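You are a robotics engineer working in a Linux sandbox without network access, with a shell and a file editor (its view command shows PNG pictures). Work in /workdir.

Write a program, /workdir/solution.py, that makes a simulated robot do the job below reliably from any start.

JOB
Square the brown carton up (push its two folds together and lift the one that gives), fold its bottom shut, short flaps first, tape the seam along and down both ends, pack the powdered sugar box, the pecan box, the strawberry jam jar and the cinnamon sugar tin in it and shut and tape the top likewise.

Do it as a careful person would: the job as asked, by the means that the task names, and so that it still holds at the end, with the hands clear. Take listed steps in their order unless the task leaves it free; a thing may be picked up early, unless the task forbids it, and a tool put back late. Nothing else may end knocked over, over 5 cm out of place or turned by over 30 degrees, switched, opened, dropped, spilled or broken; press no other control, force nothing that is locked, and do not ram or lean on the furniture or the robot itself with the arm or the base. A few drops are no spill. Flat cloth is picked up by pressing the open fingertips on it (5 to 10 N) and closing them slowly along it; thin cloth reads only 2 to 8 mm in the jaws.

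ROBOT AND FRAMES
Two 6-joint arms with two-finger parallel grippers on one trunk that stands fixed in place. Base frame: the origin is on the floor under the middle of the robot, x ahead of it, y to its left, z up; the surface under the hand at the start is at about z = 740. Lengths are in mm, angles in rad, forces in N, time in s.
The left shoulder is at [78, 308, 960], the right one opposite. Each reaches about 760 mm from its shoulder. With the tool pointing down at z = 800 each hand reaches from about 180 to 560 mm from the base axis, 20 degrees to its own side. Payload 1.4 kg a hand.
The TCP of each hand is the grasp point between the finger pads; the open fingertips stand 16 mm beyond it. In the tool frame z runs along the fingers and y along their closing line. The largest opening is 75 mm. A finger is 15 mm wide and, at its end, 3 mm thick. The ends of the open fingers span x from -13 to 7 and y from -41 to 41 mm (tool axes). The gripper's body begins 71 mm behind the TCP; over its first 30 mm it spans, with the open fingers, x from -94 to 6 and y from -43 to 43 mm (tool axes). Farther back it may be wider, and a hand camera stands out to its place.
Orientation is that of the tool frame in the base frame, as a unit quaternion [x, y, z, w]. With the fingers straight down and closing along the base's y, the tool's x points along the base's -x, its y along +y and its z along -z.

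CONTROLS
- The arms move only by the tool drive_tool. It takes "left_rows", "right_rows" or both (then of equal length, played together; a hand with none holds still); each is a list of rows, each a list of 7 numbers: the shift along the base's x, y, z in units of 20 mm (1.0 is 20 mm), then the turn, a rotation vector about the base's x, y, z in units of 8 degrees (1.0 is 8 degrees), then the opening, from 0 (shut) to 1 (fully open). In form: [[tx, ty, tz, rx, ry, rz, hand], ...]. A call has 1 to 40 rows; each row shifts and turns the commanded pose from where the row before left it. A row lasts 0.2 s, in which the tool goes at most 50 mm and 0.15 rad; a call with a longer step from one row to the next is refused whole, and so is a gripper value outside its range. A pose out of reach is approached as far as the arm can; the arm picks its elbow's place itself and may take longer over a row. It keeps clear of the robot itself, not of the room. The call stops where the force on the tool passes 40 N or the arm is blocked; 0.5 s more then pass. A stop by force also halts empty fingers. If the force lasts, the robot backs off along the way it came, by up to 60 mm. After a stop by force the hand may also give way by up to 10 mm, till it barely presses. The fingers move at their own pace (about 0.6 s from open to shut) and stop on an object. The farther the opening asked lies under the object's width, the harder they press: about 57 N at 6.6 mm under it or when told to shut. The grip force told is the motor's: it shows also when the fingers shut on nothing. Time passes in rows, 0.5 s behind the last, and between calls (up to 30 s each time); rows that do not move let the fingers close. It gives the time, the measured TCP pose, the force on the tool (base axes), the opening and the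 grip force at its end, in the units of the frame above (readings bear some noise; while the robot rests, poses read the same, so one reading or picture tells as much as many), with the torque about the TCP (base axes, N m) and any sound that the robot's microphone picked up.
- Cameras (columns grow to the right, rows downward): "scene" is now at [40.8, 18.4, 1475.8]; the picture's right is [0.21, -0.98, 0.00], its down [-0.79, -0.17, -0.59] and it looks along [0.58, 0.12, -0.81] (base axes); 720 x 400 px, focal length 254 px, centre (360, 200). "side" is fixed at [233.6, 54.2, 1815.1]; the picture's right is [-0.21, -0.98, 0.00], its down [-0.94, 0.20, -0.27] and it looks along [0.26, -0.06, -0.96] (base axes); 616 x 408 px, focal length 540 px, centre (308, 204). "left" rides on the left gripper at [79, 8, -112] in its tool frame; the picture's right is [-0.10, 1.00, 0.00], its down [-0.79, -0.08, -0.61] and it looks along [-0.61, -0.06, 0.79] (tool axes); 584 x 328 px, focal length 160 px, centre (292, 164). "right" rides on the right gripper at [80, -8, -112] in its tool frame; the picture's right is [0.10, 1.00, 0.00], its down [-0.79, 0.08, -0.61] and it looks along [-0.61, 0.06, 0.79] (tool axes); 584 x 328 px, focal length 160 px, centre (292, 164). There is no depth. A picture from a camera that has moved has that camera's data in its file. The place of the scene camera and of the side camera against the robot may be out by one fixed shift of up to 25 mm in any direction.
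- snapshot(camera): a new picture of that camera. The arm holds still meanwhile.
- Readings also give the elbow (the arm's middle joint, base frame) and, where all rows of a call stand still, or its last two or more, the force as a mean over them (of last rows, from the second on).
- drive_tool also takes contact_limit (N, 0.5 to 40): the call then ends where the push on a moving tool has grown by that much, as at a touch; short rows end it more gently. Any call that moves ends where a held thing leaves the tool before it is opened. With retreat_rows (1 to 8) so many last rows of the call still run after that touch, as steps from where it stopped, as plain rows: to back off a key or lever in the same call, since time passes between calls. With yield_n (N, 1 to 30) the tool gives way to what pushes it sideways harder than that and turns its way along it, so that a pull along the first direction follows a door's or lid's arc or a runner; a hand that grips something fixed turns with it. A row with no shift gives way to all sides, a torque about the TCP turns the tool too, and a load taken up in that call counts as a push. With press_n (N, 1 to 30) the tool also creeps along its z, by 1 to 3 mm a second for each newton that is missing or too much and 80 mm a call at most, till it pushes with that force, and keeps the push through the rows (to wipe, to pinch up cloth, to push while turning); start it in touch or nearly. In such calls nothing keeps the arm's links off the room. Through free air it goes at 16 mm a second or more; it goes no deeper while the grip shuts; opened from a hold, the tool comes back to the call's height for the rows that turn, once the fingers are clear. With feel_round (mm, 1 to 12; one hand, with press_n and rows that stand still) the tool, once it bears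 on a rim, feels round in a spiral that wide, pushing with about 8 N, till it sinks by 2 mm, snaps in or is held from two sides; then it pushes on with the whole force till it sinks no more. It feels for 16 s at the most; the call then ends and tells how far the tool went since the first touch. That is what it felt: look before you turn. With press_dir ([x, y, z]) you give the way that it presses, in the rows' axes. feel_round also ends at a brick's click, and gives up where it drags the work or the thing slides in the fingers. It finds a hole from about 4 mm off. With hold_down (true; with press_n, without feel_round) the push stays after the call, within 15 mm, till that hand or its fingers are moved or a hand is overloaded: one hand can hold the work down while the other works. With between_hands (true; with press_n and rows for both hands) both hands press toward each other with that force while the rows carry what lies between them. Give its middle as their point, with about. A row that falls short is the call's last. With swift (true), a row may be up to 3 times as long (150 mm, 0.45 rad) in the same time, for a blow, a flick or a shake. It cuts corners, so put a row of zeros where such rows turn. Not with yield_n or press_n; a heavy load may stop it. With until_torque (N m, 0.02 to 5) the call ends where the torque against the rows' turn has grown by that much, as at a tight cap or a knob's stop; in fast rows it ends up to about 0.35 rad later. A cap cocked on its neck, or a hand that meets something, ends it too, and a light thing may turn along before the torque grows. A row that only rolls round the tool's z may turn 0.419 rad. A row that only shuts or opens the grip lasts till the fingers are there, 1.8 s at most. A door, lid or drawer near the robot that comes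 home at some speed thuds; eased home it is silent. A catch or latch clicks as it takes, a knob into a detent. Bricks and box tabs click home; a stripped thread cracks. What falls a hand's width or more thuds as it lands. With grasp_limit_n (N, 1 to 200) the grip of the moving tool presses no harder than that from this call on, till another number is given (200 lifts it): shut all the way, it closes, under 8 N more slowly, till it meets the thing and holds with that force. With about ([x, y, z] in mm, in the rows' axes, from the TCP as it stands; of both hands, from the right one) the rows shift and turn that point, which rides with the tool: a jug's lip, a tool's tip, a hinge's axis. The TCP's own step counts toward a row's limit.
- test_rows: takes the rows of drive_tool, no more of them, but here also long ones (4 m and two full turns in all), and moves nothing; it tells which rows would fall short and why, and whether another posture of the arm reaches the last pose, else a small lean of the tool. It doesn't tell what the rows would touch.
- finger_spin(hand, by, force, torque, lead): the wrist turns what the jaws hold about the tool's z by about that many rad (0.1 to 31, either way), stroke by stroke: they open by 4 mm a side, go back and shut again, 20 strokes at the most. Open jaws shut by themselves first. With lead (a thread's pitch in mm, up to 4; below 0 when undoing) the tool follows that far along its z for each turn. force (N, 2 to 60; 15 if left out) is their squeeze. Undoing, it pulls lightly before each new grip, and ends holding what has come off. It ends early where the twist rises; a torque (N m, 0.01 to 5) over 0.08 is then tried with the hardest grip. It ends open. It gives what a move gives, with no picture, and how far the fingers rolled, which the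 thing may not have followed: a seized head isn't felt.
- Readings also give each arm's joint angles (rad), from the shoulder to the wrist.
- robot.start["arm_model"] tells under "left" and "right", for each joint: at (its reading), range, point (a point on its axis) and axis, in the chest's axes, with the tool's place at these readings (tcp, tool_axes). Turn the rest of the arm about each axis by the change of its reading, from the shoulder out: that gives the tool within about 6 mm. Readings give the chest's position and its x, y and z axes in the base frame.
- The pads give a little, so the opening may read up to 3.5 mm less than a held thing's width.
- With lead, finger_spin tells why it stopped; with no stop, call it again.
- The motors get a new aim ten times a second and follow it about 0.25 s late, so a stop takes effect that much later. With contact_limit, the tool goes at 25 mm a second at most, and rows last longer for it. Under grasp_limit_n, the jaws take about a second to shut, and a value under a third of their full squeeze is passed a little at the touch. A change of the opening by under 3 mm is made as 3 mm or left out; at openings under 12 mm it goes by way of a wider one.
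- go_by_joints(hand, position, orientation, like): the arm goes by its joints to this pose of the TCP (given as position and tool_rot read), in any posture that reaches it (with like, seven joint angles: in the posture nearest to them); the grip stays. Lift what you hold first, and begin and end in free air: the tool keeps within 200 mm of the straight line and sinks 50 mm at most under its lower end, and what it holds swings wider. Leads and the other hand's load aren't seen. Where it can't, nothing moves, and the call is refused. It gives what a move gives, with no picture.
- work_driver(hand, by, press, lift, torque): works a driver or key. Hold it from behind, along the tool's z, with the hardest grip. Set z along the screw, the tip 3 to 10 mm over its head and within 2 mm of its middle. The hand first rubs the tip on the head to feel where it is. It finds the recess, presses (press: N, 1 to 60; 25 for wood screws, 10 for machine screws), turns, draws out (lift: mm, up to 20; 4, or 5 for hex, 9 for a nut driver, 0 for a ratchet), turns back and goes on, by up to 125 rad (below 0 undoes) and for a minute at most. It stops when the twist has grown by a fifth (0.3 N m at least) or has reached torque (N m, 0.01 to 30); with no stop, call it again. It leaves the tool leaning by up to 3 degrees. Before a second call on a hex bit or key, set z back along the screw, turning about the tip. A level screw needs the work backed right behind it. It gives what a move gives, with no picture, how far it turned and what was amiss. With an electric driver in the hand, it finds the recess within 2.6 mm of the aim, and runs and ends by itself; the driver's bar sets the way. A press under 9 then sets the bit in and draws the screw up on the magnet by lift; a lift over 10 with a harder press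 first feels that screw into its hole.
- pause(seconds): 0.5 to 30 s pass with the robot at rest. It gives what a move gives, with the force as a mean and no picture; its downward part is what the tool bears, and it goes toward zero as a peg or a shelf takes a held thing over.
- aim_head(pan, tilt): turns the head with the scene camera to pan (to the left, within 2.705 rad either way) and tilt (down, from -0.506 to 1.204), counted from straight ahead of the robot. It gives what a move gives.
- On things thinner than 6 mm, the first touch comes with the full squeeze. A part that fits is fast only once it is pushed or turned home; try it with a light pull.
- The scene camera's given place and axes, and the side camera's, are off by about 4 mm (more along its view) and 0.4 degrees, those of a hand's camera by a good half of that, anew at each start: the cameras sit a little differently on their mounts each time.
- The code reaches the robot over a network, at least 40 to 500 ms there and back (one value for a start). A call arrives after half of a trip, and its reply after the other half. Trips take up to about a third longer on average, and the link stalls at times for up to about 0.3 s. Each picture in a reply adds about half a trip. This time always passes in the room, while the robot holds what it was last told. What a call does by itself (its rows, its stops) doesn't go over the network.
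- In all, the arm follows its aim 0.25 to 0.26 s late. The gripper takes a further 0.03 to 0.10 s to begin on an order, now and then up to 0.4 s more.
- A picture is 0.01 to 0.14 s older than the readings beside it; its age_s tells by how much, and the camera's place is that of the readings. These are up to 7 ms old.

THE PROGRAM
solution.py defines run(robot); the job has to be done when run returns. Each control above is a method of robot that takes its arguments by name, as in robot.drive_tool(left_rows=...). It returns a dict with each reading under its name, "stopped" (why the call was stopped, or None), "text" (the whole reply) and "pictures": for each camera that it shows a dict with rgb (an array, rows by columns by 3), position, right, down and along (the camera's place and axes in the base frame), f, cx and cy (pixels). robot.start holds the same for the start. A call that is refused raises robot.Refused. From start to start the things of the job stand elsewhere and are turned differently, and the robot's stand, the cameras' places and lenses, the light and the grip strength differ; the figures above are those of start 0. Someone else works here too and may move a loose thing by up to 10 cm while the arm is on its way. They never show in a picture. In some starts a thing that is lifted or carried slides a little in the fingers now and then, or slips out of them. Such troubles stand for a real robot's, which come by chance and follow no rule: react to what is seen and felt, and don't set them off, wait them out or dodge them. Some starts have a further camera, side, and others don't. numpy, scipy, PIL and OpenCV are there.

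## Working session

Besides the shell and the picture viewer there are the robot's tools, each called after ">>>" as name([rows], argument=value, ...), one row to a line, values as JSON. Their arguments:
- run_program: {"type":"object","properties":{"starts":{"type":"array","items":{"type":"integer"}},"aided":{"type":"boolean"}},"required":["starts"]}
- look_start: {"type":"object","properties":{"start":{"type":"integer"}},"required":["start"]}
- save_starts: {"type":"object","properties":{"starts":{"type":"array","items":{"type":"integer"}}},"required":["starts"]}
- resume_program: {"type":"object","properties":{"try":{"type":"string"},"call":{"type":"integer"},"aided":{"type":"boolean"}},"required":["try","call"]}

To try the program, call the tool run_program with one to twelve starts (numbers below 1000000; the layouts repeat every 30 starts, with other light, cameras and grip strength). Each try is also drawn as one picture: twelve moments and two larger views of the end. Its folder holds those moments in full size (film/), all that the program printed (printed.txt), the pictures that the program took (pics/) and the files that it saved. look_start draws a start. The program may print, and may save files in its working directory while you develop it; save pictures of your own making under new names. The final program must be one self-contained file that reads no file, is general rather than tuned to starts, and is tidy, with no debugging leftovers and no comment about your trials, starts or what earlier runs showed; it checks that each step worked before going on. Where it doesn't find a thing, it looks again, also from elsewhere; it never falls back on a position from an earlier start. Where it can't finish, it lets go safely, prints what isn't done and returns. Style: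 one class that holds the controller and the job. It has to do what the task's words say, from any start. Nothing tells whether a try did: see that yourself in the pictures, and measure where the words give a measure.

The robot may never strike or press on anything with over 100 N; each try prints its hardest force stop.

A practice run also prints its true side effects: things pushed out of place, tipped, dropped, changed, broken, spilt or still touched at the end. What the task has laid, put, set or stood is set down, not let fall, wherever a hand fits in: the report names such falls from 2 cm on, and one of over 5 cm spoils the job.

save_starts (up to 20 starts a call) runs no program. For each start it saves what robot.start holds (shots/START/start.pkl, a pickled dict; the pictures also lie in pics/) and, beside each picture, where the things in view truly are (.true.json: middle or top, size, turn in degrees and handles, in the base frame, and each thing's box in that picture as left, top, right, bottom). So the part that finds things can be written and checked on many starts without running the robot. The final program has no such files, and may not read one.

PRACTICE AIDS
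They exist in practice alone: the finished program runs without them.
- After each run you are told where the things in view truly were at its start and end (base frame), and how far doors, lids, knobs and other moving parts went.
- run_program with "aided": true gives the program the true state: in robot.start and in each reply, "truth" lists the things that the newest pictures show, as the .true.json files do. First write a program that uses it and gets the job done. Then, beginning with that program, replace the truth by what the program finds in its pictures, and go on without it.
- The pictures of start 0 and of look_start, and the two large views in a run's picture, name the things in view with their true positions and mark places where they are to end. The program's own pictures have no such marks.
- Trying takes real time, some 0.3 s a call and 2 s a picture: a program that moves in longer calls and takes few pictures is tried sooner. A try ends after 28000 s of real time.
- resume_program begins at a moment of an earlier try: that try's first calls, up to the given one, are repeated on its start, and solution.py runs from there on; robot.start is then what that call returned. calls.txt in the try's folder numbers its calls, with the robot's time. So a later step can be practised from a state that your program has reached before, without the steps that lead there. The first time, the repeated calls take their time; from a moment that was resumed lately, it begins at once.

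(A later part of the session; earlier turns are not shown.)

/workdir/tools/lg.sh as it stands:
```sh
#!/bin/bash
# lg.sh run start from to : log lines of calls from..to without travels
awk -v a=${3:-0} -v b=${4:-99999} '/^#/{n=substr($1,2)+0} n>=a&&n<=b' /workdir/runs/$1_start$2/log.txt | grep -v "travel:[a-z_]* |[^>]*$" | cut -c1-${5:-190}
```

```bash
cd /workdir; cat src/d_open.py src/e_flaps.py
```

```text
    # ------------------------------------------------------------------ the carton's frame

    def at(self, x, y, z):
        """A point of the carton's frame, z above the table."""
        return self.carton.foot + rot_z(self.carton.yaw) @ vec(x, y, z)

    def along(self, x, y, z):
        return rot_z(self.carton.yaw) @ vec(x, y, z)

    def tool(self, heading, tilt, camera):
        """A tool's axes, with headings counted from the carton's X."""
        return rot_z(self.carton.yaw) @ tool(heading, tilt, camera)

    def astray(self, shift, turn):
        """Whether the carton is farther than this off the work spot."""
        return np.linalg.norm(self.carton.foot - self.spot.foot) > shift or abs(self.carton.yaw - self.spot.yaw) > turn

    def carton_blocks(self):
        carton, axes = self.carton, rot_z(self.carton.yaw)
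        if carton.hinge:
            top = carton.hinge + 6 + FLAP * max(0, *map(cos, carton.flaps.values()))
            return [block(carton.foot, axes, (-104, -74, 0), (104, 74, top))]
        side, deep = axes @ rot_y(-carton.shear), 4 + 30 * sin(carton.shear)
        return [block(self.at(-102, 0, 4), side, (0, -127, -deep), (WIDTH, 127, 4)),
                block(self.at(102, 0, 4), side, (0, -127, -4), (WIDTH, 127, deep)),
                block(self.at(-102, 0, 4) + side[:, 0] * WIDTH, axes, (0, -127, -deep), (LENGTH, 127, 4))]

    # ------------------------------------------------------------------ squaring up

    def choose_backstop(self):
        """The left fingertips on the table at the left fold, their edge as high as its crease."""
        blocks = self.room(carton=False)[1:] + [
            block(self.carton.foot, rot_z(self.carton.yaw), (-88, -127, 0), (100, 127, 150)),
            block(ZERO, LEVEL, (0, -900, 600), (1200, 900, TABLE - 10))]
        options = ((None, [way(self.at(x, 0, 0), self.tool(heading, tilt, heading + side), TIP, 0,
                               self.along(push, 0, -5)) for x, push in ((-120, 0), (-104, 18))])
                   for tilt, (heading, side) in product(
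                       (44, 38, 50), ((20, -90), (35, -90), (5, -90), (50, -90), (-10, 90), (-25, 90))))
        return self.choose('left', options, blocks, enough=14)

    def on_fold(self, start, shear, force):
        """Carries the right fold from a waypoint on it to this shear; the hand rights itself on the way."""
        rise = self.along(cos(shear) - cos(start.shear), 0, sin(shear) - sin(start.shear)) * 140
        righting = np.cross(start.rot[:, 2], self.tool(100, start.lean, 0)[:, 2])
        turn = unit(righting) * math.degrees(math.asin(np.linalg.norm(righting)))
        return moved(start, rise, rot=turned(turn * np.interp(shear, (65, 115), (0, 1))) @ start.rot,
                     force=self.along(force[0], 0, force[1]))

    def choose_pusher(self, wider=0):
        """The right fingers at the right fold: one on the table, the other as high as the crease."""
        shear = self.carton.shear

        def ways(tilt, heading, lean):
            grip = 8.6 / sin(tilt) - 6 + wider
            start = way(self.at(102 + 140 * cos(shear), 0, 3 + 140 * sin(shear)),
                        self.tool(heading, tilt, heading + 90), (4, grip / 2 + 1.5, 16), grip)
            start = moved(start, shear=shear, lean=lean)
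            return [moved(start, self.along(20, 0, 0)), self.on_fold(start, shear + 8, (-22, 0)),
                    self.on_fold(start, 65, (-7, -3)), self.on_fold(start, 100, (-3, -10)),
                    self.on_fold(start, 135, (-2, -10))]

        options = ((option, ways(*option)) for option in product((30, 24, 36), (170, 150, 130, 115), (6, 16, 26)))
        return self.choose('right', options, self.room(carton=False)[1:], enough=12)

    def flap_pinch(self, middle, axes, slant, x, back=0., dip=5., grip=0.):
        """The left fingers on the upper near flap of a tube with this middle and these axes."""
        rot = rot_z(slant) @ rot_y(dip) @ frame(vec(1, 0, 0), vec(0, 1, 0))
        return way(middle + axes @ (vec(x, -113, 72) - rot[:, 2] * back), axes @ rot, grip=grip)

    def raising(self, u, slant, x, dip, back=0., grip=0., lift=25.):
        """The left fingers on the tube, this share of the way from where it lies to standing on the spot."""
        middle, tail = self.at(140 * cos(self.carton.shear if self.carton.shear > 70 else 85), 0, 0), 57.5 if self.sealed else 127
        axes = rot_z(self.carton.yaw + wrap(self.spot.yaw - self.carton.yaw) * u) @ rot_x(-90 * u)
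        place = middle + (self.spot.foot - middle) * u ** .7 + UP * (tail * sin(90 * u) + 74 * cos(90 * u) + lift)
        return self.flap_pinch(place, axes, slant, x, back, dip * (1 - u) + back / 28, grip)

    def choose_pinch(self):
        """The left hand's grasp of the lying tube, slanted enough for the lower finger to pass the side flap."""
        options = (((slant, x, dip), [self.raising(0, slant, x, dip, 85, 60, 0), self.raising(0, slant, x, dip, lift=0),
                                      *(self.raising(u, slant, x, dip) for u in (.25, .5, 1))])
                   for dip, (x, slant) in product((5, 14, 20), ((-35, 30), (-35, 37), (-15, 25), (-50, 37))))
        return self.choose('left', options, self.room(carton=False)[1:], enough=10)

    def outline(self):
        return np.array([self.at(x, y, 5) for x in range(-100, 241, 34) for y in range(-127, 128, 42)])

    def rate_place(self, floor):
        """How well the flat carton can be opened, bent over and stood up where it lies."""
        leaning = np.array([self.at(-104 - z, y, z) for z in (10, 30, 50) for y in range(-127, 128, 32)])
        others = self.room(carton=False)[1:]
        worth = min(self.gaps(self.outline(), others).min() + 4, self.gaps(leaning, others).min() - 8,
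                    min(self.at(-120, 0, 0)[0], self.at(272, 0, 0)[0]) - self.edge - 10,
                    self.carton.foot[0] - max(self.edge + 70, 375), 34 - abs(self.carton.yaw + 86))
        for rating in (lambda: self.choose_backstop()[0], lambda: self.choose_pusher()[0], lambda: self.best_push()[0] + 6):
            if worth > floor:
                worth = min(worth, rating())
        return worth

    def as_if(self, shift, turn, question, *arguments):
        """Answers a question about the carton as if it were shifted and turned."""
        home = self.carton
        self.carton = changed(home, foot=home.foot + shift, yaw=home.yaw + turn)
        answer = question(*arguments)
        self.carton = home
        return answer

    def slide_path(self, shift, turn):
        """How well the carton can be slid so far, clear of other things, and the first stops (shift, turn).

        It turns on the spot, and only where the left hand can pin it.
        """
        others, best = self.room(carton=False)[1:], (-1e9, None)
        now = min(10, self.gaps(self.outline(), others).min())
        for via in (ZERO, shift, shift * vec(1, 0, 0), shift * vec(0, 1, 0), shift / 2):
            stops = np.array([(0, 0, 0, 0), (*via, 0), (*via, turn), (*shift, turn)])
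            places = np.vstack([np.linspace(a, b, 5)[1:] for a, b in zip(stops, stops[1:]) if (a != b).any()])
            worth = self.gaps(np.vstack([self.as_if(p[:3], p[3], self.outline) for p in places]), others).min() - now + 15
            if turn and worth > best[0]:
                worth = min(worth, self.as_if(via, 0, self.choose_press, 'left', -55, [(ZERO, turn)])[0] + 5)
            if worth > best[0]:
                best = (worth, [(via, 0), (shift, 0)] if not turn else [(via, 0)] if via.any() else [(ZERO, turn)])
            if worth >= 14:
                break
        return best

    def choose_press(self, hand, x, path):
        """Fingertips over the flat carton, on it, and on it at each stop of a slide."""
        spots = [self.as_if(*stop, self.at, x, -25, 6) for stop in [(ZERO, 0), *path]]
        heading = -45 if hand == 'left' else 10
        options = ((None, [way(p, tool(heading, tilt, heading + 180), TIP, 0)
                           for p in (spots[0] + UP * 40, *spots)]) for tilt in range(0, 49, 8))
        return self.choose(hand, options, self.room(carton=False)[1:], enough=12)

    def better_place(self):
        """The shortest slide of the flat carton that leaves room and reach for both hands."""
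        yaw, best = self.carton.yaw, (min(14, self.rate_place(-1e9)), None)
        turns = {0, *(wrap(goal - yaw) for goal in (-103, -88) if abs(goal - yaw) > 8)}
        moves = [(2 + math.hypot(x, y) / 80 + abs(turn) / 14, vec(x, y, 0), turn)
                 for x, y, turn in product(range(-125, 51, 25), range(-150, 126, 25), turns) if x or y or turn]
        for cost, shift, turn in sorted(moves, key=lambda move: move[0]):
            if 14 - cost <= best[0]:
                break
            worth = min(14, self.as_if(shift, turn, self.rate_place, best[0] + cost))
            if worth - cost > best[0]:
                clear, path = self.slide_path(shift, turn)
                if min(worth, clear) - cost > best[0]:
                    best = (min(worth, clear) - cost, path)
        return best[1]

    def slide_flat(self, path):
        """Slides the flat carton through stops (shift, turn) under the right fingertips; to turn it, under both."""
        plans = {hand: self.choose_press(hand, x, path)[2]
                 for hand, x in ({'left': -55, 'right': 150} if path[-1][1] else {'right': 60}).items()}
        old, press, ways = self.carton, -4.5 * UP, {}
        self.line_up(**{hand: plan[0] for hand, plan in plans.items()})
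        for hand, plan in plans.items():
            stops = [self.carried(w, old) for w in plan[1:]]
            ways[hand] = [stops[0], way(force=press)]
            for a, b in zip(stops, stops[1:]):
                slide = b.point - a.point
                ways[hand] += [way(force=press + 3.5 * slide / max(10, np.linalg.norm(slide))), b]
            ways[hand].append(way(force=press))
        self.go(8, **ways)
        self.carton = changed(self.carton, foot=self.carton.foot + path[-1][0], yaw=self.carton.yaw + path[-1][1])
        self.let_go(**{hand: UP * 50 for hand in plans})
        self.park(*plans)
        self.look()

    def skim(self, **moves):
        """Feels for the table with these hands (waypoint, shift), then skims over it by the shifts."""
        self.go(6, **{hand: [moved(w, -3 * UP, force=ZERO), way(force=-2.5 * UP)] for hand, (w, _) in moves.items()})
        for hand in [*moves] * 3:
            if self.where(hand)[2] < self.aim(hand).point[2] - 3.5:
                self.step(hand, -8 * UP, 4)
        level = {hand: moved(w, UP * (self.where(hand) - w.point)[2], force=ZERO) for hand, (w, _) in moves.items()}
        self.go(5, **{hand: [moved(w, UP * 2), moved(w, UP * 2 + moves[hand][1]),
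                             moved(w, moves[hand][1], force=-4 * UP)] for hand, w in level.items()})

    def push_folds(self, push, wider):
        """Pushes the two folds together, lifts the right one as it gives, and bends the tube over."""
        stop, pusher, old = moved(self.choose_backstop()[2][0], force=ZERO), self.choose_pusher(wider)[2][0], self.carton
        for up in (55, 22):
            self.line_up(left=moved(stop, UP * up), right=moved(pusher, UP * up))
            stop, pusher, old = self.carried(stop, old), self.carried(pusher, old), self.carton
        if pusher.shear < 12:
            self.skim(left=(stop, self.along(20, 0, 0)), right=(pusher, self.along(-26, 0, 0)))
        else:
            self.skim(left=(stop, self.along(18, 0, 0)))
            self.go(5, right=[moved(pusher, UP * 4), moved(pusher, self.along(-24, 0, 4))])

        def carry(*stages):
            """Takes the fold through (shear, push, press); tells how much it lags behind the last."""
            self.go(6, left=[way(force=self.along(.7 * push, 0, -5)) for _, push, _ in stages],
                    right=[self.on_fold(start, max(shear, start.shear), (-push, -press))
                           for shear, push, press in stages])
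            return (self.where('right') - self.aim('right').point) @ self.along(1, 0, 0)

        start = moved(pusher, self.along(-22, 0, 0))
        carry((0, 10 if pusher.shear < 12 else 5, 1))
        start = moved(start, self.where('right') - start.point)
        if start.shear < 12 and (carry((10, 10, 0), (10, push, 0), (10, push, 0)) < -30
                                 or carry((17, 15, 0), (25, 12, 1), (45, 8.5, 2)) > 10):
            carry((3, 7, 0))
        elif carry((60, 7, 3), (75, 6, 4), (90, 4.5, 6), (92, 3.5, 11)) > 22:
            carry((40, 0, 0))
        else:
            return self.bend_over(start, stop)
        self.let_go(left=self.along(-20, 0, 50), right=self.along(40, 0, 45))

    def bend_over(self, start, stop):
        """Presses the upright tube's corner far past square, so that it springs back to square."""
        start = moved(start, self.along(1, 0, 0) * ((self.where('right') - self.aim('right').point)
                                                    @ self.along(.5, 0, 0)))
        self.go(15, left=[way(force=ZERO), moved(stop, self.along(-10, 0, 70))])
        self.carton.shear = 88
        self.park('left')
        self.go(7, right=[self.on_fold(start, shear, (push, -10))
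                          for shear, push in ((105, -3), (120, -2), (130, -1.5), (137, -1.5))])
        self.go(7, right=[self.on_fold(start, shear, (-1, -3)) for shear in (128, 115, 100)])
        self.let_go(right=self.along(15, 0, 50))

    def square_up(self):
        """Slides the flat carton to where both hands can work on it, and opens it to a square tube."""
        for _ in range(6):
            path = self.carton.shear < 12 and self.better_place()
            if not path:
                break
            self.slide_flat(path)
        self.push_folds(*((19, 0), (26, 0), (26, -4), (26, 4))[self.attempt % 4])
        self.park(*HANDS)
        self.carton.shear = 88
        self.look(shears=(FLAT, 20, 35, 50, 65, 78), anyhow=True)

    def pinch_flap(self):
        self.go(rows=4, left=way(grip=0), squeeze=200)
        if not .8 < self.width('left') < 7:
            raise Trouble('the left fingers have missed the flap')

    def best_push(self):
        """How well the left hand can take the tube after a push away from the robot, and that push."""
        def rating():
            far_end = np.array([self.at(x, y, 5) for x in (-104, 0, 104) for y in (0, 60, 127)])
            return min(12, self.gaps(far_end, self.room(carton=False)[1:]).min(), self.choose_pinch()[0])

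        best = (-1e9, 0)
        for by in (0, 35, 60, 90, 120):
            if best[0] < 12 - by / 20:
                best = max(best, (self.as_if(self.along(0, by, 0), 0, rating) - by / 20, by))
        return best

    def push_tube(self):
        """Pushes the lying tube away from the robot, if the left arm has no room to take it there."""
        by = self.best_push()[1]
        if by:
            x, z = 70 * cos(self.carton.shear), 140 * sin(self.carton.shear) - 8
            stops = (-150, z + 55), (-150, z), (by - 132, z), (by - 148, z), (by - 148, z + 55)
            options = ((None, [way(self.at(x, *stop), self.tool(-90, tilt, camera), TIP, 0) for stop in stops])
                       for tilt, camera in product((0, 8, -8, 16), (0, 180)))
            old, ways = self.carton, self.choose('right', options, self.room(carton=False)[1:], enough=12)[2]
            self.line_up(right=ways[0])
            self.go(7, right=[self.carried(w, old) for w in ways[1:]])
            self.carton = changed(self.carton, foot=self.at(0, by, 0))
            self.park('right')
            self.look()

    def stand_up(self):
        """Takes the lying carton by its upper near flap and stands it on the work spot, near end up."""
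        self.find_things(self.picture('scene'), 40)
        self.choose_spot()
        self.push_tube()
        hinge, pinch = HINGE_UPRIGHT if self.sealed else HINGE_INVERTED, self.choose_pinch()[1]
        self.line_up(left=self.raising(0, *pinch, 85, 60, 0))
        self.go(8, left=self.raising(0, *pinch, 0, 60, 0))
        self.pinch_flap()
        self.go(12, left=[self.raising(u, *pinch) for u in np.linspace(0, 1, 7)])
        self.go(5, left=self.raising(1, *pinch, lift=5))
        self.carton = changed(self.carton, foot=self.spot.foot, yaw=self.spot.yaw, shear=85, hinge=hinge)
        self.look(loose=True, anyhow=True)
        if not self.carton.hinge:
            raise Trouble('the carton does not stand')
        if self.astray(10, 4):
            held = self.aim('left')
            goal = self.as_if(self.spot.foot - self.carton.foot, self.spot.yaw - self.carton.yaw,
                              self.carried, held, self.carton)
            self.go(5, left=[moved(held, UP * 22), moved(goal, UP * 22), goal])
            self.carton = changed(self.carton, foot=self.spot.foot, yaw=self.spot.yaw)
            self.look(loose=True)
        for _ in range(2):
            if self.carton.shear < 85:
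                self.pull_square()
                self.look(loose=True)
        self.go(rows=4, left=way(grip=50))
        self.step('left', self.along(-50, 0, 60))
        self.park('left')
        self.look(anyhow=True)

    def pull_square(self):
        """While the left hand holds the far flap, the right one draws the near right corner past square."""
        top, x = self.carton.hinge + FLAP, 100 - 45 * cos(self.carton.shear)
        stops = [(x - 28, -38, top + 30), (x - 28, -38, top - 22), (132, -42, top - 22), (75, -40, top - 22),
                 (70, -38, top + 30)]
        options = ((None, [way(self.at(*stop), self.tool(heading, tilt, camera), TIP, 0) for stop in stops])
                   for tilt, heading, camera in product((15, 25, 35), (60, 90), (-60, -90, -120)))
        above, *ways = self.choose('right', options, self.hand_blocks('left'), enough=12)[2]
        self.travel('right', above)
        self.go(6, right=ways)
        self.park('right')

    # ------------------------------------------------------------------ folding the flaps

    def on_short_flap(self, side, angle, grip=OPEN, out=0., push=1.):
        """The right hand astride a short flap's crease, its inner finger bearing on the flap.

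        While the flap is steep the finger's sloping back cams its edge over, so that the push is
        mostly downward and the light carton stays put.
        """
        inward = vec(-side, 0, 0)
        up_flap, off_flap = (inward * sin(angle) + UP * cos(angle),
                             UP * sin(angle) - inward * cos(angle))
        if angle < 45:
            tip = up_flap * FLAP - unit(inward + UP) * 18
        else:
            tip = up_flap * np.interp(angle, (45, 90), (FLAP - 18, 56))
        tip = vec(side * LENGTH / 2, -30, self.carton.hinge) + tip + off_flap * 3.5 + UP * out
        lean = np.interp(angle, (58, 112), (36, 0))
        rot = rot_y(-side * lean) @ tool(90, np.interp(angle, (45, 130), (14 - 7 * side, 3)), -90)
        slant = np.interp(angle, (0, 55, 90), (16, 20, 0))
        force = (inward * sin(slant) - UP * cos(slant)) * push * np.interp(
            angle, (0, 20, 45, 70, 100, 160), (3.3, 4, 6.5, 7.5, 4, 1.5))
        return way(self.at(*tip), rot_z(self.carton.yaw) @ rot, (-3, side * (grip / 2 + 1.5), 16), grip,
                   self.along(*force))

    def fold_short(self, side):
        """Folds a short flap far into the carton, so that it springs back to level."""
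        name = 'right' if side > 0 else 'left'
        self.line_up(right=self.on_short_flap(side, 0, out=35, push=0))
        self.go(6, right=self.on_short_flap(side, 0, push=0))
        for part in ((12, 25), (35, 45, 60), (75, 95)):
            self.go(5, right=[self.on_short_flap(side, angle) for angle in part])
        if side * (self.where('right') - self.aim('right').point) @ self.along(1, 0, 0) > 18:
            self.let_go(right=UP * 70)
        else:
            farthest = (160, 26) if self.carton.hinge == HINGE_INVERTED else (152, 33)
            self.go(4, right=[self.on_short_flap(side, *stop) for stop in ((120, 56), (140, 44), farthest)])
            self.go(6, right=[self.on_short_flap(side, 140, 42), self.on_short_flap(side, 117, 54, push=0)])
            self.go(10, rows=2, right=[moved(self.on_short_flap(side, angle, OPEN, out, 0), self.along(-10 * side, 0, 0))
                                       for angle, out in ((105, 4), (80, 35), (45, 55))])
            self.carton.flaps[name] = 92
        self.look('right', flaps=[name])
        if self.carton.flaps[name] > 62:
            self.folded.append(side)

    def open_shorts(self):
        """The sides of the short flaps that are still up; first the one whose push squares the carton."""
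        return sorted({-1, 1} - {*self.folded}, key=lambda side: side * (90.5 - self.carton.shear))

    def fold_next_short(self):
        self.return_gun()
        self.centre_open()
        self.fold_short(self.open_shorts()[0])

    def on_long_flap(self, side, angle, back=0., lift=0., grip=0., press=0.):
        """The left fingers round the left end of a long flap that is folded by this angle."""
        fold = rot_x(side * angle)
        point = vec(-88 - back, side * WIDTH / 2, self.carton.hinge + 4 + lift) + fold @ vec(0, 0, 50)
        rot = rot_z(self.carton.yaw) @ rot_y(back / 8 * sin(angle)) @ fold @ tool(0, 82, 180)
        return way(self.at(*point), rot, grip=grip, force=-press * UP)

    def presser(self, y, up, press=0., grip=0., x=77.):
        """The right hand's farther fingertip on the right end of the long flaps."""
        rot = self.tool(100, 16, 195) if x < 100 else self.tool(75, 38, 215)
        side = np.sign(rot[:, 1] @ self.along(0, 1, 0))
        return way(self.at(x, y, self.carton.hinge + 6 + up), rot, (-3, side * grip / 2, 16), grip, -press * UP)

    def keeper(self, up, press=0., back=0.):
        """The left fingertips on both long flaps, astride the seam."""
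        return way(self.at(-60 - back, 0, self.carton.hinge + 6 + up), self.tool(0, 49, 180), (7, 0, 16), 30,
                   -press * UP)

    def on_shorts(self, up, press=0.):
        """The right fingertips, wide open, on the free ends of both short flaps."""
        return way(self.at(0, -35, self.carton.hinge + up), self.tool(90, 14, -90), TIP, OPEN, -press * UP)

    def pinch_long(self, side, **others):
        """Takes a long flap in the left fingers."""
        name = 'far' if side > 0 else 'near'
        self.line_up(left=self.on_long_flap(side, self.carton.flaps[name], 60, grip=44), **others)
        self.go(10, left=self.on_long_flap(side, self.carton.flaps[name], grip=44))
        self.pinch_flap()

    def roll_long(self, side, *stages):
        """Rolls the pinched flap over, stage by stage, and back if it jams."""
        name = 'far' if side > 0 else 'near'
        for angle in stages:
            angles = np.linspace(self.carton.flaps[name], angle, 4)
            self.go(10, left=[self.on_long_flap(side, a, press=4.3) for a in angles])
            self.carton.flaps[name] = angle
            if np.linalg.norm(self.where('left') - self.aim('left').point) > 15:
                self.go(8, left=[self.on_long_flap(side, a) for a in np.linspace(angle, 5, 4)])
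                self.carton.flaps[name], self.folded = 5, []
                raise Trouble('a long flap has jammed on the short ones')

    def leave_long(self, side):
        self.go(rows=4, left=self.on_long_flap(side, 72, 0, 3, 16))
        self.go(10, left=self.on_long_flap(side, 72, 55, 3, 16))

    def fold_longs(self):
        """Folds both long flaps, the right hand holding each in turn, and leaves the left one on both."""
        self.pinch_long(1, right=self.on_shorts(85))
        self.go(8, right=[self.on_shorts(25), self.on_shorts(0, 3)])
        self.roll_long(1, 28, 45)
        self.go(12, right=[self.on_shorts(25), self.on_shorts(95)])
        self.roll_long(1, 74)
        self.look(loose=True)
        self.travel('right', self.presser(10, 55, x=125))
        self.go(10, right=[self.presser(20, 38), self.presser(20, 14), self.presser(20, 14, 5)])
        self.leave_long(1)
        self.go(5, right=self.presser(20, 0, 11))
        self.carton.flaps['far'] = 88
        self.pinch_long(-1)
        self.roll_long(-1, 35, 74)
        self.go(6, right=[self.presser(26, 39, 4), *(self.presser(26, 39, 4, grip) for grip in (14, 28, 42))], rows=2)
        self.go(6, right=self.presser(21, 14, 10, 42))
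        self.leave_long(-1)
        self.go(5, right=self.presser(21, 0, 16, 42))
        self.carton = changed(self.carton, flaps=dict(SHUT), taped=True)
        self.go(12, left=[self.on_long_flap(-1, 72, 75, 40, 16), self.keeper(45, back=30), self.keeper(22)])
        self.look('left')
        self.go(5, left=self.keeper(0))
        self.go(rows=5, left=self.keeper(0, 9), right=self.presser(21, 0, 0, 42))
        self.go(12, right=[self.presser(21, 30, 0, 42), self.presser(0, 55, 0, 42, 125)])

    def shut_flaps(self):
        """Folds the long flaps, and tacks them with tape while the left hand keeps them down."""
        self.return_gun()
        self.centre_open()
        self.fold_longs()
        self.roll_seam(20)
        self.let_go(left=self.along(-60, 0, 60))
        self.look_at_flaps()
        if not self.carton.taped:
            raise Trouble('the long flaps have sprung open')
```

```bash
cd /workdir; tools/lg.sh 097 50 30 110 230; cat runs/097*/*50*/printed.txt 2>/dev/null | head -60; ls runs/097*
```

```text
#30 take_gun:21 r(395,-210,67) e(4,3,14) F(0,0,-1) w22 R(411,2,68) | c 510,-302,6 yaw -68 th 2 
#31 set_gun:5 r(428,-284,29) e(0,1,-2) F(0,0,0) w22 R(496,-85,29) | c 510,-301,6 yaw -68 th 2 
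#32 set_gun:7 r(432,-283,25) e(3,1,4) F(0,0,-1) w22 R(499,-84,26) | c 510,-301,6 yaw -68 th 2 
#33 set_gun:10 r(431,-283,31) e(2,1,2) F(-1,0,0) w22 | c 510,-301,6 yaw -68 th 2 
#34 set_gun:11 r(427,-286,30) e(-2,-2,1) F(0,0,0) w75 | c 510,-301,6 yaw -68 th 2 
#35 set_gun:12 r(416,-288,141) e(-1,1,2) F(0,0,1) w75 | c 510,-301,6 yaw -68 th 2 
  #37 look s65 err(5,8,0,0) 
== square the carton up 0 (call 37)
   slide (492,-239,-68) ['(-75,0,0)']
  #44 look s69 r67 r(61,-21,49)d(1,3,4) err(5,7,0,0) 
#46 slide_flat:13 r(33,-91,17) e(1,4,11) F(0,0,-10) w0 | c 440,-302,6 yaw -65 th 2 
#47 let_go:slide_flat r(61,-22,69) e(0,-1,2) F(0,0,-1) w0 | c 440,-302,6 yaw -65 th 2 
  #49 look s65 err(6,7,0,0) 
   slide (419,-241,-66) ['(0,0,-37)']
  #58 look s67 l69 r63 l(-56,-20,40)d(2,6,-1) r(152,-23,49)d(2,1,2) err(6,6,0,0) 
#60 slide_flat:13 l(-53,23,13) e(6,10,7) F(1,-1,-8) w0 r(109,-102,16) e(5,9,10) F(1,-1,-14) w0 | c 404,-312,6 yaw -103 th 2 
#61 let_go:slide_flat l(-56,-11,64) e(0,3,1) F(1,1,-3) w0 r(149,-16,67) e(0,-1,1) F(0,0,-2) w0 | c 404,-312,6 yaw -103 th 2 
  #64 look s70 err(1,7,0,0) 
   slide (427,-246,-103) ['(0,0,0)', '(0,-125,0)']
  #69 look s75 r64 r(61,-26,47)d(1,-1,2) err(0,7,0,0) 
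#70 slide_flat:13 r(176,1,14) e(-5,-4,8) F(1,1,-8) w0 | c 406,-425,6 yaw -97 th 2 
#71 let_go:slide_flat r(53,-30,67) e(-2,-2,2) F(0,0,0) w0 | c 406,-425,6 yaw -97 th 2 
  #73 look s63 err(1,5,0,0) 
  #82 look s62 l69 r72 l(-121,4,62)d(-1,-1,-2) r(257,1,62)d(-4,1,-1) err(2,5,0,0) 
  #88 look s64 l67 r72 l(-122,2,24)d(-2,1,1) r(258,1,30)d(-3,1,-1) err(2,5,0,0) 
#90 skim:2 l(-119,-1,0) e(1,-1,3) F(0,0,-2) w0 r(261,-1,11) e(-1,-1,6) F(0,0,-2) w15 | c 406,-425,6 yaw -97 th 2 
#91 skim:7 l(-104,6,7) e(-4,6,7) F(4,1,-7) w0 r(247,1,10) e(11,1,-1) F(-2,0,-4) w15 | c 408,-428,6 yaw -97 th 2 
#92 carry:2 l(-80,-10,16) e(20,-10,16) F(3,0,-4) w0 r(193,-5,15) e(-47,-5,7) F(-2,-1,1) w15 | c 412,-372,6 yaw -98 th 2   >>stopped in row 6 (left hand): the force on the tool passed its limit at 40 N (the readings are from after 
!! TROUBLE stopped in row 6 (left hand): the force on the tool passed its limit at 40 N 
#93 let_go:withdraw r(246,-29,112) e(12,3,0) F(-2,0,0) w15 | c 412,-372,6 yaw -98 th 2 
#94 let_go:withdraw l(-159,-25,93) e(-6,4,-1) F(2,0,-1) w0 | c 412,-370,6 yaw -98 th 2 
== find the carton again 0 (call 96)
  #97 look s68 err(1,5,0,0) 
== square the carton up 1 (call 97)
   slide (427,-303,-99) ['(0,0,0)', '(-25,-50,0)']
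  #104 look s71 r66 r(74,-23,52)d(3,-1,1) err(1,6,0,0) 
#106 slide_flat:13 r(126,-32,16) e(13,10,10) F(-3,-1,4) w0 | c 395,-418,6 yaw -96 th 2 
#107 let_go:slide_flat r(87,-13,67) e(14,2,1) F(-4,0,14) w0 | c 395,-418,6 yaw -96 th 2 
  #109 look s58 err(1,3,0,0) 
  #118 look s56 l71 r69 l(-122,-3,52)d(0,-1,0) r(256,0,64)d(-6,-1,-1) err(1,2,0,0) 
  #126 look s59 l69 r68 l(-124,-2,21)d(-2,-1,-2) r(260,2,28)d(-3,2,0) err(2,2,0,0) 
runs/097_start31:
calls.txt
film
film.png
log.txt
marks.json
pics
printed.txt
shots.pkl
solution.py
state117.pkl
state118.pkl
state140.pkl
state141.pkl
state144.pkl
state145.pkl
state148.pkl
state149.pkl
state152.pkl
state153.pkl
state156.pkl
state19.pkl
state37.pkl
state6.pkl
state96.pkl

runs/097_start35:
calls.txt
film
film.png
log.txt
marks.json
pics
printed.txt
shots.pkl
solution.py
state112.pkl
state128.pkl
state144.pkl
state19.pkl
state212.pkl
state253.pkl
state382.pkl
state404.pkl
state426.pkl
state451.pkl
state459.pkl
state460.pkl
state484.pkl
state510.pkl
state535.pkl
state559.pkl
state587.pkl
state6.pkl
state606.pkl
state630.pkl
state644.pkl
state660.pkl
state747.pkl
state792.pkl
state883.pkl
state887.pkl
state89.pkl
state911.pkl

runs/097_start36:
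calls.txt
film
film.png
log.txt
marks.json
pics
printed.txt
shots.pkl
solution.py
state125.pkl
state140.pkl
state154.pkl
state19.pkl
state248.pkl
state290.pkl
state403.pkl
state407.pkl
state41.pkl
state430.pkl
state472.pkl
state500.pkl
state524.pkl
state552.pkl
state578.pkl
state6.pkl
state606.pkl
state629.pkl
state660.pkl
state673.pkl
state686.pkl
state757.pkl
state800.pkl
state893.pkl
state897.pkl
state920.pkl
state93.pkl

runs/097_start49:
calls.txt
film
film.png
log.txt
marks.json
pics
printed.txt
shots.pkl
solution.py
state116.pkl
state132.pkl
state19.pkl
state193.pkl
state194.pkl
state250.pkl
state251.pkl
state285.pkl
state286.pkl
state29.pkl
state30.pkl
state32.pkl
state321.pkl
state322.pkl
state356.pkl
state6.pkl
state76.pkl
state99.pkl

runs/097_start50:
calls.txt
film
film.png
log.txt
marks.json
pics
printed.txt
shots.pkl
solution.py
state135.pkl
state136.pkl
state160.pkl
state161.pkl
state19.pkl
state197.pkl
state198.pkl
state224.pkl
state263.pkl
state310.pkl
state37.pkl
state414.pkl
state415.pkl
state440.pkl
state6.pkl
state96.pkl
state97.pkl

runs/097_start52:
calls.txt
film
film.png
log.txt
marks.json
pics
printed.txt
shots.pkl
solution.py
state105.pkl
state119.pkl
state150.pkl
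state19.pkl
state221.pkl
state263.pkl
state37.pkl
state375.pkl
state379.pkl
state402.pkl
state411.pkl
state412.pkl
state433.pkl
state463.pkl
state477.pkl
state478.pkl
state505.pkl
state533.pkl
state554.pkl
state578.pkl
state599.pkl
state6.pkl
state625.pkl
state639.pkl
state654.pkl
state670.pkl
state74.pkl
state752.pkl
state795.pkl
state906.pkl
state910.pkl
state936.pkl

runs/097_start60:
calls.txt
film
film.png
log.txt
marks.json
pics
printed.txt
shots.pkl
solution.py
state104.pkl
state117.pkl
state185.pkl
state19.pkl
state227.pkl
state333.pkl
state355.pkl
state378.pkl
state397.pkl
state426.pkl
state452.pkl
state484.pkl
state504.pkl
state533.pkl
state554.pkl
state585.pkl
state59.pkl
state6.pkl
state602.pkl
state615.pkl
state688.pkl
state735.pkl
state826.pkl
state830.pkl
state853.pkl
state88.pkl

runs/097_start68:
calls.txt
film
film.png
log.txt
marks.json
pics
printed.txt
shots.pkl
solution.py
state109.pkl
state148.pkl
state180.pkl
state19.pkl
state197.pkl
state212.pkl
state295.pkl
state337.pkl
state38.pkl
state451.pkl
state473.pkl
state495.pkl
state521.pkl
state534.pkl
state535.pkl
state564.pkl
state586.pkl
state6.pkl
state619.pkl
state639.pkl
state640.pkl
state660.pkl
state679.pkl
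state680.pkl
state703.pkl
state710.pkl
state711.pkl
state717.pkl
state718.pkl
state724.pkl
state84.pkl

runs/097_start74:
calls.txt
film
film.png
log.txt
marks.json
pics
printed.txt
shots.pkl
solution.py
state123.pkl
state138.pkl
state152.pkl
state19.pkl
state238.pkl
state282.pkl
state37.pkl
state392.pkl
state396.pkl
state418.pkl
state435.pkl
state463.pkl
state483.pkl
state512.pkl
state534.pkl
state558.pkl
state580.pkl
state6.pkl
state605.pkl
state620.pkl
state636.pkl
state679.pkl
state680.pkl
state765.pkl
state803.pkl
state888.pkl
state892.pkl
state91.pkl
state912.pkl

runs/097_start75:
calls.txt
film
film.png
log.txt
marks.json
pics
printed.txt
shots.pkl
solution.py
state108.pkl
state125.pkl
state140.pkl
state19.pkl
state205.pkl
state206.pkl
state222.pkl
state223.pkl
state291.pkl
state292.pkl
state295.pkl
state296.pkl
state299.pkl
state300.pkl
state322.pkl
state38.pkl
state6.pkl
state75.pkl
```

```bash
cd /workdir; tools/lg.sh 097 50 126 440 215 | grep -v "look s" | grep -v let_go
```

```text
#128 skim:2 l(-125,-1,-1) e(-5,-1,2) F(1,1,-2) w0 r(270,4,12) e(8,4,7) F(-1,0,-3) w11 | c 395,-418,6 yaw -96 th 2 
#129 skim:7 l(-111,6,-2) e(-11,6,-1) F(3,0,-5) w0 r(246,2,11) e(11,2,-1) F(-1,0,-4) w11 | c 395,-419,6 yaw -97 th 2 
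#130 carry:2 l(-108,5,1) e(-8,5,2) F(10,1,-7) w0 r(240,1,12) e(0,1,4) F(-10,0,-1) w11 | c 395,-419,6 yaw -97 th 2 
#131 carry:2 l(-109,6,2) e(-9,6,3) F(22,1,-8) w0 r(241,3,37) e(3,2,5) F(-17,0,-3) w11 | c 395,-418,18 yaw -97 th 6 up[4,0,100]   >>stopped in row 13 (left hand): the arm was blocked (hand on something outside); the 
!! TROUBLE stopped in row 13 (left hand): the arm was blocked (hand on something outside); the commanded pose is now the measured one
== find the carton again 1 (call 135)
== square the carton up 2 (call 136)
#154 skim:2 l(-120,3,2) e(0,3,5) F(0,0,-3) w0 r(259,-4,9) e(-3,-4,4) F(0,1,-3) w8 | c 391,-420,6 yaw -98 th 2 
#155 skim:7 l(-99,2,9) e(1,2,7) F(0,0,-4) w0 r(239,-4,9) e(3,-4,0) F(-1,2,-7) w8 | c 391,-415,6 yaw -98 th 2 
#156 carry:2 l(-77,-17,16) e(23,-17,14) F(0,0,-1) w0 r(185,-13,13) e(-55,-13,5) F(-3,0,-2) w8 | c 394,-359,6 yaw -98 th 2   >>stopped in row 6 (right hand): the force on the tool passed its limit at 40 N (the readin
!! TROUBLE stopped in row 6 (right hand): the force on the tool passed its limit at 40 N 
== find the carton again 2 (call 160)
== square the carton up 3 (call 161)
   slide (406,-288,-98) ['(0,0,0)', '(0,-75,0)']
#169 slide_flat:13 r(143,-10,16) e(9,4,10) F(-2,0,-4) w0 | c 393,-435,6 yaw -97 th 2 
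#190 skim:2 l(-121,-2,-2) e(-1,-2,1) F(0,0,-2) w0 r(268,2,10) e(6,2,5) F(-1,1,-4) w19 | c 393,-436,6 yaw -97 th 2 
#191 skim:7 l(-106,5,1) e(-6,5,3) F(3,1,-6) w0 r(255,3,9) e(19,3,-1) F(-3,1,-7) w19 | c 393,-442,6 yaw -98 th 2 
#192 carry:2 l(-101,3,6) e(-1,4,7) F(9,1,-7) w0 r(249,4,10) e(9,4,2) F(-11,0,-3) w18 | c 393,-443,6 yaw -98 th 2 
#193 carry:2 l(-103,6,5) e(-3,6,7) F(19,1,-7) w0 r(251,3,31) e(4,0,1) F(-16,0,-1) w19 | c 393,-442,16 yaw -98 th 2 up[6,0,100]   >>stopped in row 13 (left hand): the arm was blocked (hand on something outside); the 
!! TROUBLE stopped in row 13 (left hand): the arm was blocked (hand on something outside); the commanded pose is now the measured one
== find the carton again 3 (call 197)
== square the carton up 4 (call 198)
#216 skim:2 l(-120,-1,-1) e(0,-1,2) F(0,0,-2) w0 r(263,-3,10) e(1,-3,5) F(0,1,-3) w11 | c 393,-443,6 yaw -98 th 2 
#217 skim:7 l(-98,1,6) e(2,1,7) F(0,0,-4) w0 r(242,-2,10) e(6,-2,0) F(-1,1,-5) w11 | c 394,-442,6 yaw -98 th 2 
#218 carry:2 l(-75,-23,12) e(25,-23,13) F(0,0,-1) w0 r(194,-9,13) e(-46,-9,5) F(-5,0,-3) w11 | c 394,-397,6 yaw -98 th 2 
#219 carry:2 l(-40,-46,37) e(60,-46,38) F(-1,0,0) w0 r(99,-37,46) e(-94,-27,13) F(0,0,0) w11 | c 399,-365,6 yaw -99 th 2 
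#220 carry:2 l(-72,-29,10) e(28,-29,11) F(-3,1,-2) w0 r(125,-28,24) e(-69,-19,9) F(4,0,0) w11 | c 399,-365,6 yaw -100 th 2 
== square the carton up 5 (call 224)
   slide (415,-297,-100) ['(0,0,0)', '(-25,-50,0)']
#233 slide_flat:13 r(107,-37,15) e(-7,3,9) F(3,0,-18) w0 | c 382,-407,6 yaw -99 th 2 
#255 skim:2 l(-118,-2,-1) e(2,-2,2) F(-1,0,-1) w0 r(262,-3,7) e(0,-3,2) F(-1,1,-4) w11 | c 382,-407,6 yaw -99 th 2 
#256 skim:7 l(-106,3,4) e(-6,3,5) F(2,1,-5) w0 r(247,1,7) e(11,1,0) F(-2,1,-7) w11 | c 384,-410,6 yaw -99 th 2 
#257 carry:2 l(-102,2,7) e(-2,2,8) F(9,1,-7) w1 r(242,0,8) e(2,0,0) F(-10,0,-2) w10 | c 384,-410,6 yaw -99 th 2 
#258 carry:2 l(-15,-37,65) e(85,-36,66) F(-1,0,0) w0 r(140,-22,58) e(-100,-22,31) F(2,-1,1) w11 | c 392,-327,6 yaw -104 th 2 
#259 carry:2 l(-65,-22,10) e(36,-22,11) F(-4,1,-2) w0 r(193,-11,17) e(-49,-11,7) F(1,0,0) w11 | c 397,-323,6 yaw -104 th 2 
== square the carton up 6 (call 263)
   slide (422,-254,-105) ['(0,0,0)', '(-25,-100,0)']
#272 slide_flat:13 r(156,-19,16) e(-7,4,10) F(2,0,-18) w0 | c 379,-412,6 yaw -104 th 2 
   slide (400,-345,-105) ['(0,0,0)', '(0,-25,0)']
#283 slide_flat:13 r(76,-22,15) e(-8,-3,9) F(3,0,-16) w0 | c 380,-430,6 yaw -104 th 2 
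#302 skim:2 l(-119,2,0) e(1,3,3) F(0,0,-3) w0 r(260,-2,6) e(-2,-2,1) F(0,0,-2) w8 | c 379,-430,6 yaw -104 th 2 
#303 skim:7 l(-104,5,5) e(-4,5,5) F(1,0,-4) w0 r(246,2,4) e(11,2,-1) F(-2,0,-5) w8 | c 382,-432,6 yaw -104 th 2 
#304 carry:2 l(-100,4,9) e(0,4,8) F(8,0,-6) w0 r(241,2,6) e(1,2,-2) F(-10,-1,0) w7 | c 382,-432,6 yaw -104 th 2 
#305 carry:2 l(-17,-48,57) e(83,-48,57) F(-2,0,0) w0 r(137,-22,54) e(-102,-24,29) F(3,-1,2) w8 | c 398,-342,6 yaw -110 th 2 
#306 carry:2 l(-60,-32,11) e(40,-32,11) F(-4,1,-3) w0 r(192,-8,15) e(-49,-10,6) F(1,-1,1) w8 | c 401,-341,6 yaw -110 th 2 
== square the carton up 7 (call 310)
   slide (432,-277,-111) ['(0,0,0)', '(-25,-75,0)']
#318 slide_flat:13 r(132,-19,15) e(-7,3,9) F(2,0,-16) w0 | c 384,-410,6 yaw -111 th 2 
   slide (412,-346,-112) ['(0,0,9)']
#332 slide_flat:13 l(-44,-30,18) e(6,3,12) F(5,7,-13) w0 r(150,-30,13) e(-2,-27,7) F(0,3,-9) w0 | c 384,-410,6 yaw -111 th 2 
   slide (413,-346,-111) ['(0,0,8)']
#347 slide_flat:13 l(-46,-29,17) e(5,4,11) F(5,7,-13) w0 r(148,-28,14) e(-4,-26,8) F(1,2,-10) w0 | c 384,-410,6 yaw -111 th 2 
   slide (413,-346,-112) ['(0,0,9)']
#361 slide_flat:13 l(-45,-30,17) e(6,3,11) F(4,6,-12) w0 r(148,-27,14) e(-4,-25,8) F(1,2,-11) w0 | c 385,-416,6 yaw -112 th 2 
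   slide (415,-352,-112) ['(-25,0,0)']
#373 slide_flat:13 r(65,-44,15) e(-5,4,8) F(2,0,-16) w0 | c 368,-415,6 yaw -111 th 2 
   slide (397,-351,-112) ['(0,0,9)']
#387 slide_flat:13 l(-43,-28,19) e(7,5,13) F(4,7,-13) w0 r(147,-27,14) e(-5,-25,8) F(1,2,-12) w0 | c 369,-415,6 yaw -111 th 2 
#408 skim:2 l(-120,2,-1) e(0,2,2) F(0,0,-2) w0 r(263,1,12) e(1,1,7) F(0,0,-3) w15 | c 369,-415,6 yaw -111 th 2 
#409 skim:7 l(-99,3,5) e(1,3,6) F(0,0,-5) w0 r(238,0,11) e(2,0,0) F(-1,0,-4) w15 | c 373,-404,6 yaw -112 th 2 
#410 carry:2 l(-83,-5,10) e(17,-5,11) F(5,0,-5) w0 r(225,-1,14) e(-15,-1,6) F(-8,-1,-2) w15 | c 376,-393,6 yaw -111 th 2   >>stopped in row 6 (right hand): the force on the tool passed its limit at 40 N (the reading
!! TROUBLE stopped in row 6 (right hand): the force on the tool passed its limit at 40 N 
== find the carton again 4 (call 414)
== put the tape gun back 4 (call 415)
  #420 look_at tape  r77/55 d(5,-1,4) (8,-2,1)
#421 take_gun:8 r(390,126,70) e(1,1,1) F(0,0,0) w75 | c 376,-390,6 yaw -109 th 2 
  #424 look_at tape  r68/62 d(-1,2,-2) (10,-1,1)
#425 take_gun:11 r(389,129,24) e(0,-1,-5) F(0,-1,1) w75 | c 376,-390,6 yaw -109 th 2 
#426 take_gun:14 r(391,131,25) e(1,1,-4) F(-1,-1,1) w22 | c 376,-390,6 yaw -109 th 2 
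#427 take_gun:21 r(390,135,64) e(2,8,11) F(0,-1,0) w22 R(318,323,69) | c 376,-390,6 yaw -109 th 2 
#428 set_gun:5 r(314,156,28) e(0,0,-3) F(0,0,0) w22 R(197,324,31) | c 376,-390,6 yaw -109 th 2 
#432 set_gun:7 r(318,160,27) e(3,4,6) F(0,0,-1) w22 R(199,328,31) | c 376,-390,6 yaw -109 th 2 
#433 set_gun:10 r(319,157,28) e(4,1,-1) F(-1,-1,1) w22 | c 376,-390,6 yaw -109 th 2 
#434 set_gun:11 r(316,155,27) e(2,-2,-2) F(0,0,2) w75 | c 376,-390,6 yaw -109 th 2 
#435 set_gun:12 r(311,144,139) e(1,-1,0) F(0,-1,3) w75 | c 376,-390,6 yaw -109 th 2 
  #439 look_at tape  r73/45 d(2,1,-6) (8,0,1)
```

```bash
cd /workdir; grep -n "#92 \|#134 \|#159 " runs/097_start50/log.txt | cut -c1-600; sed -n '90,93p' runs/097_start50/calls.txt | cut -c1-400; python3 tools/pn.py 2 1 - 097_50#88s 097_50#88l 097_50#88r 097_50#97s
```

```text
46:#92 carry:2 l(-80,-10,16) e(20,-10,16) F(3,0,-4) w0 r(193,-5,15) e(-47,-5,7) F(-2,-1,1) w15 | c 412,-372,6 yaw -98 th 2   >>stopped in row 6 (left hand): the force on the tool passed its limit at 40 N (the readings are from after the 
90 168.5 s drive_tool
91 171.5 s drive_tool
92 173.9 s drive_tool
93 177.0 s drive_tool
```

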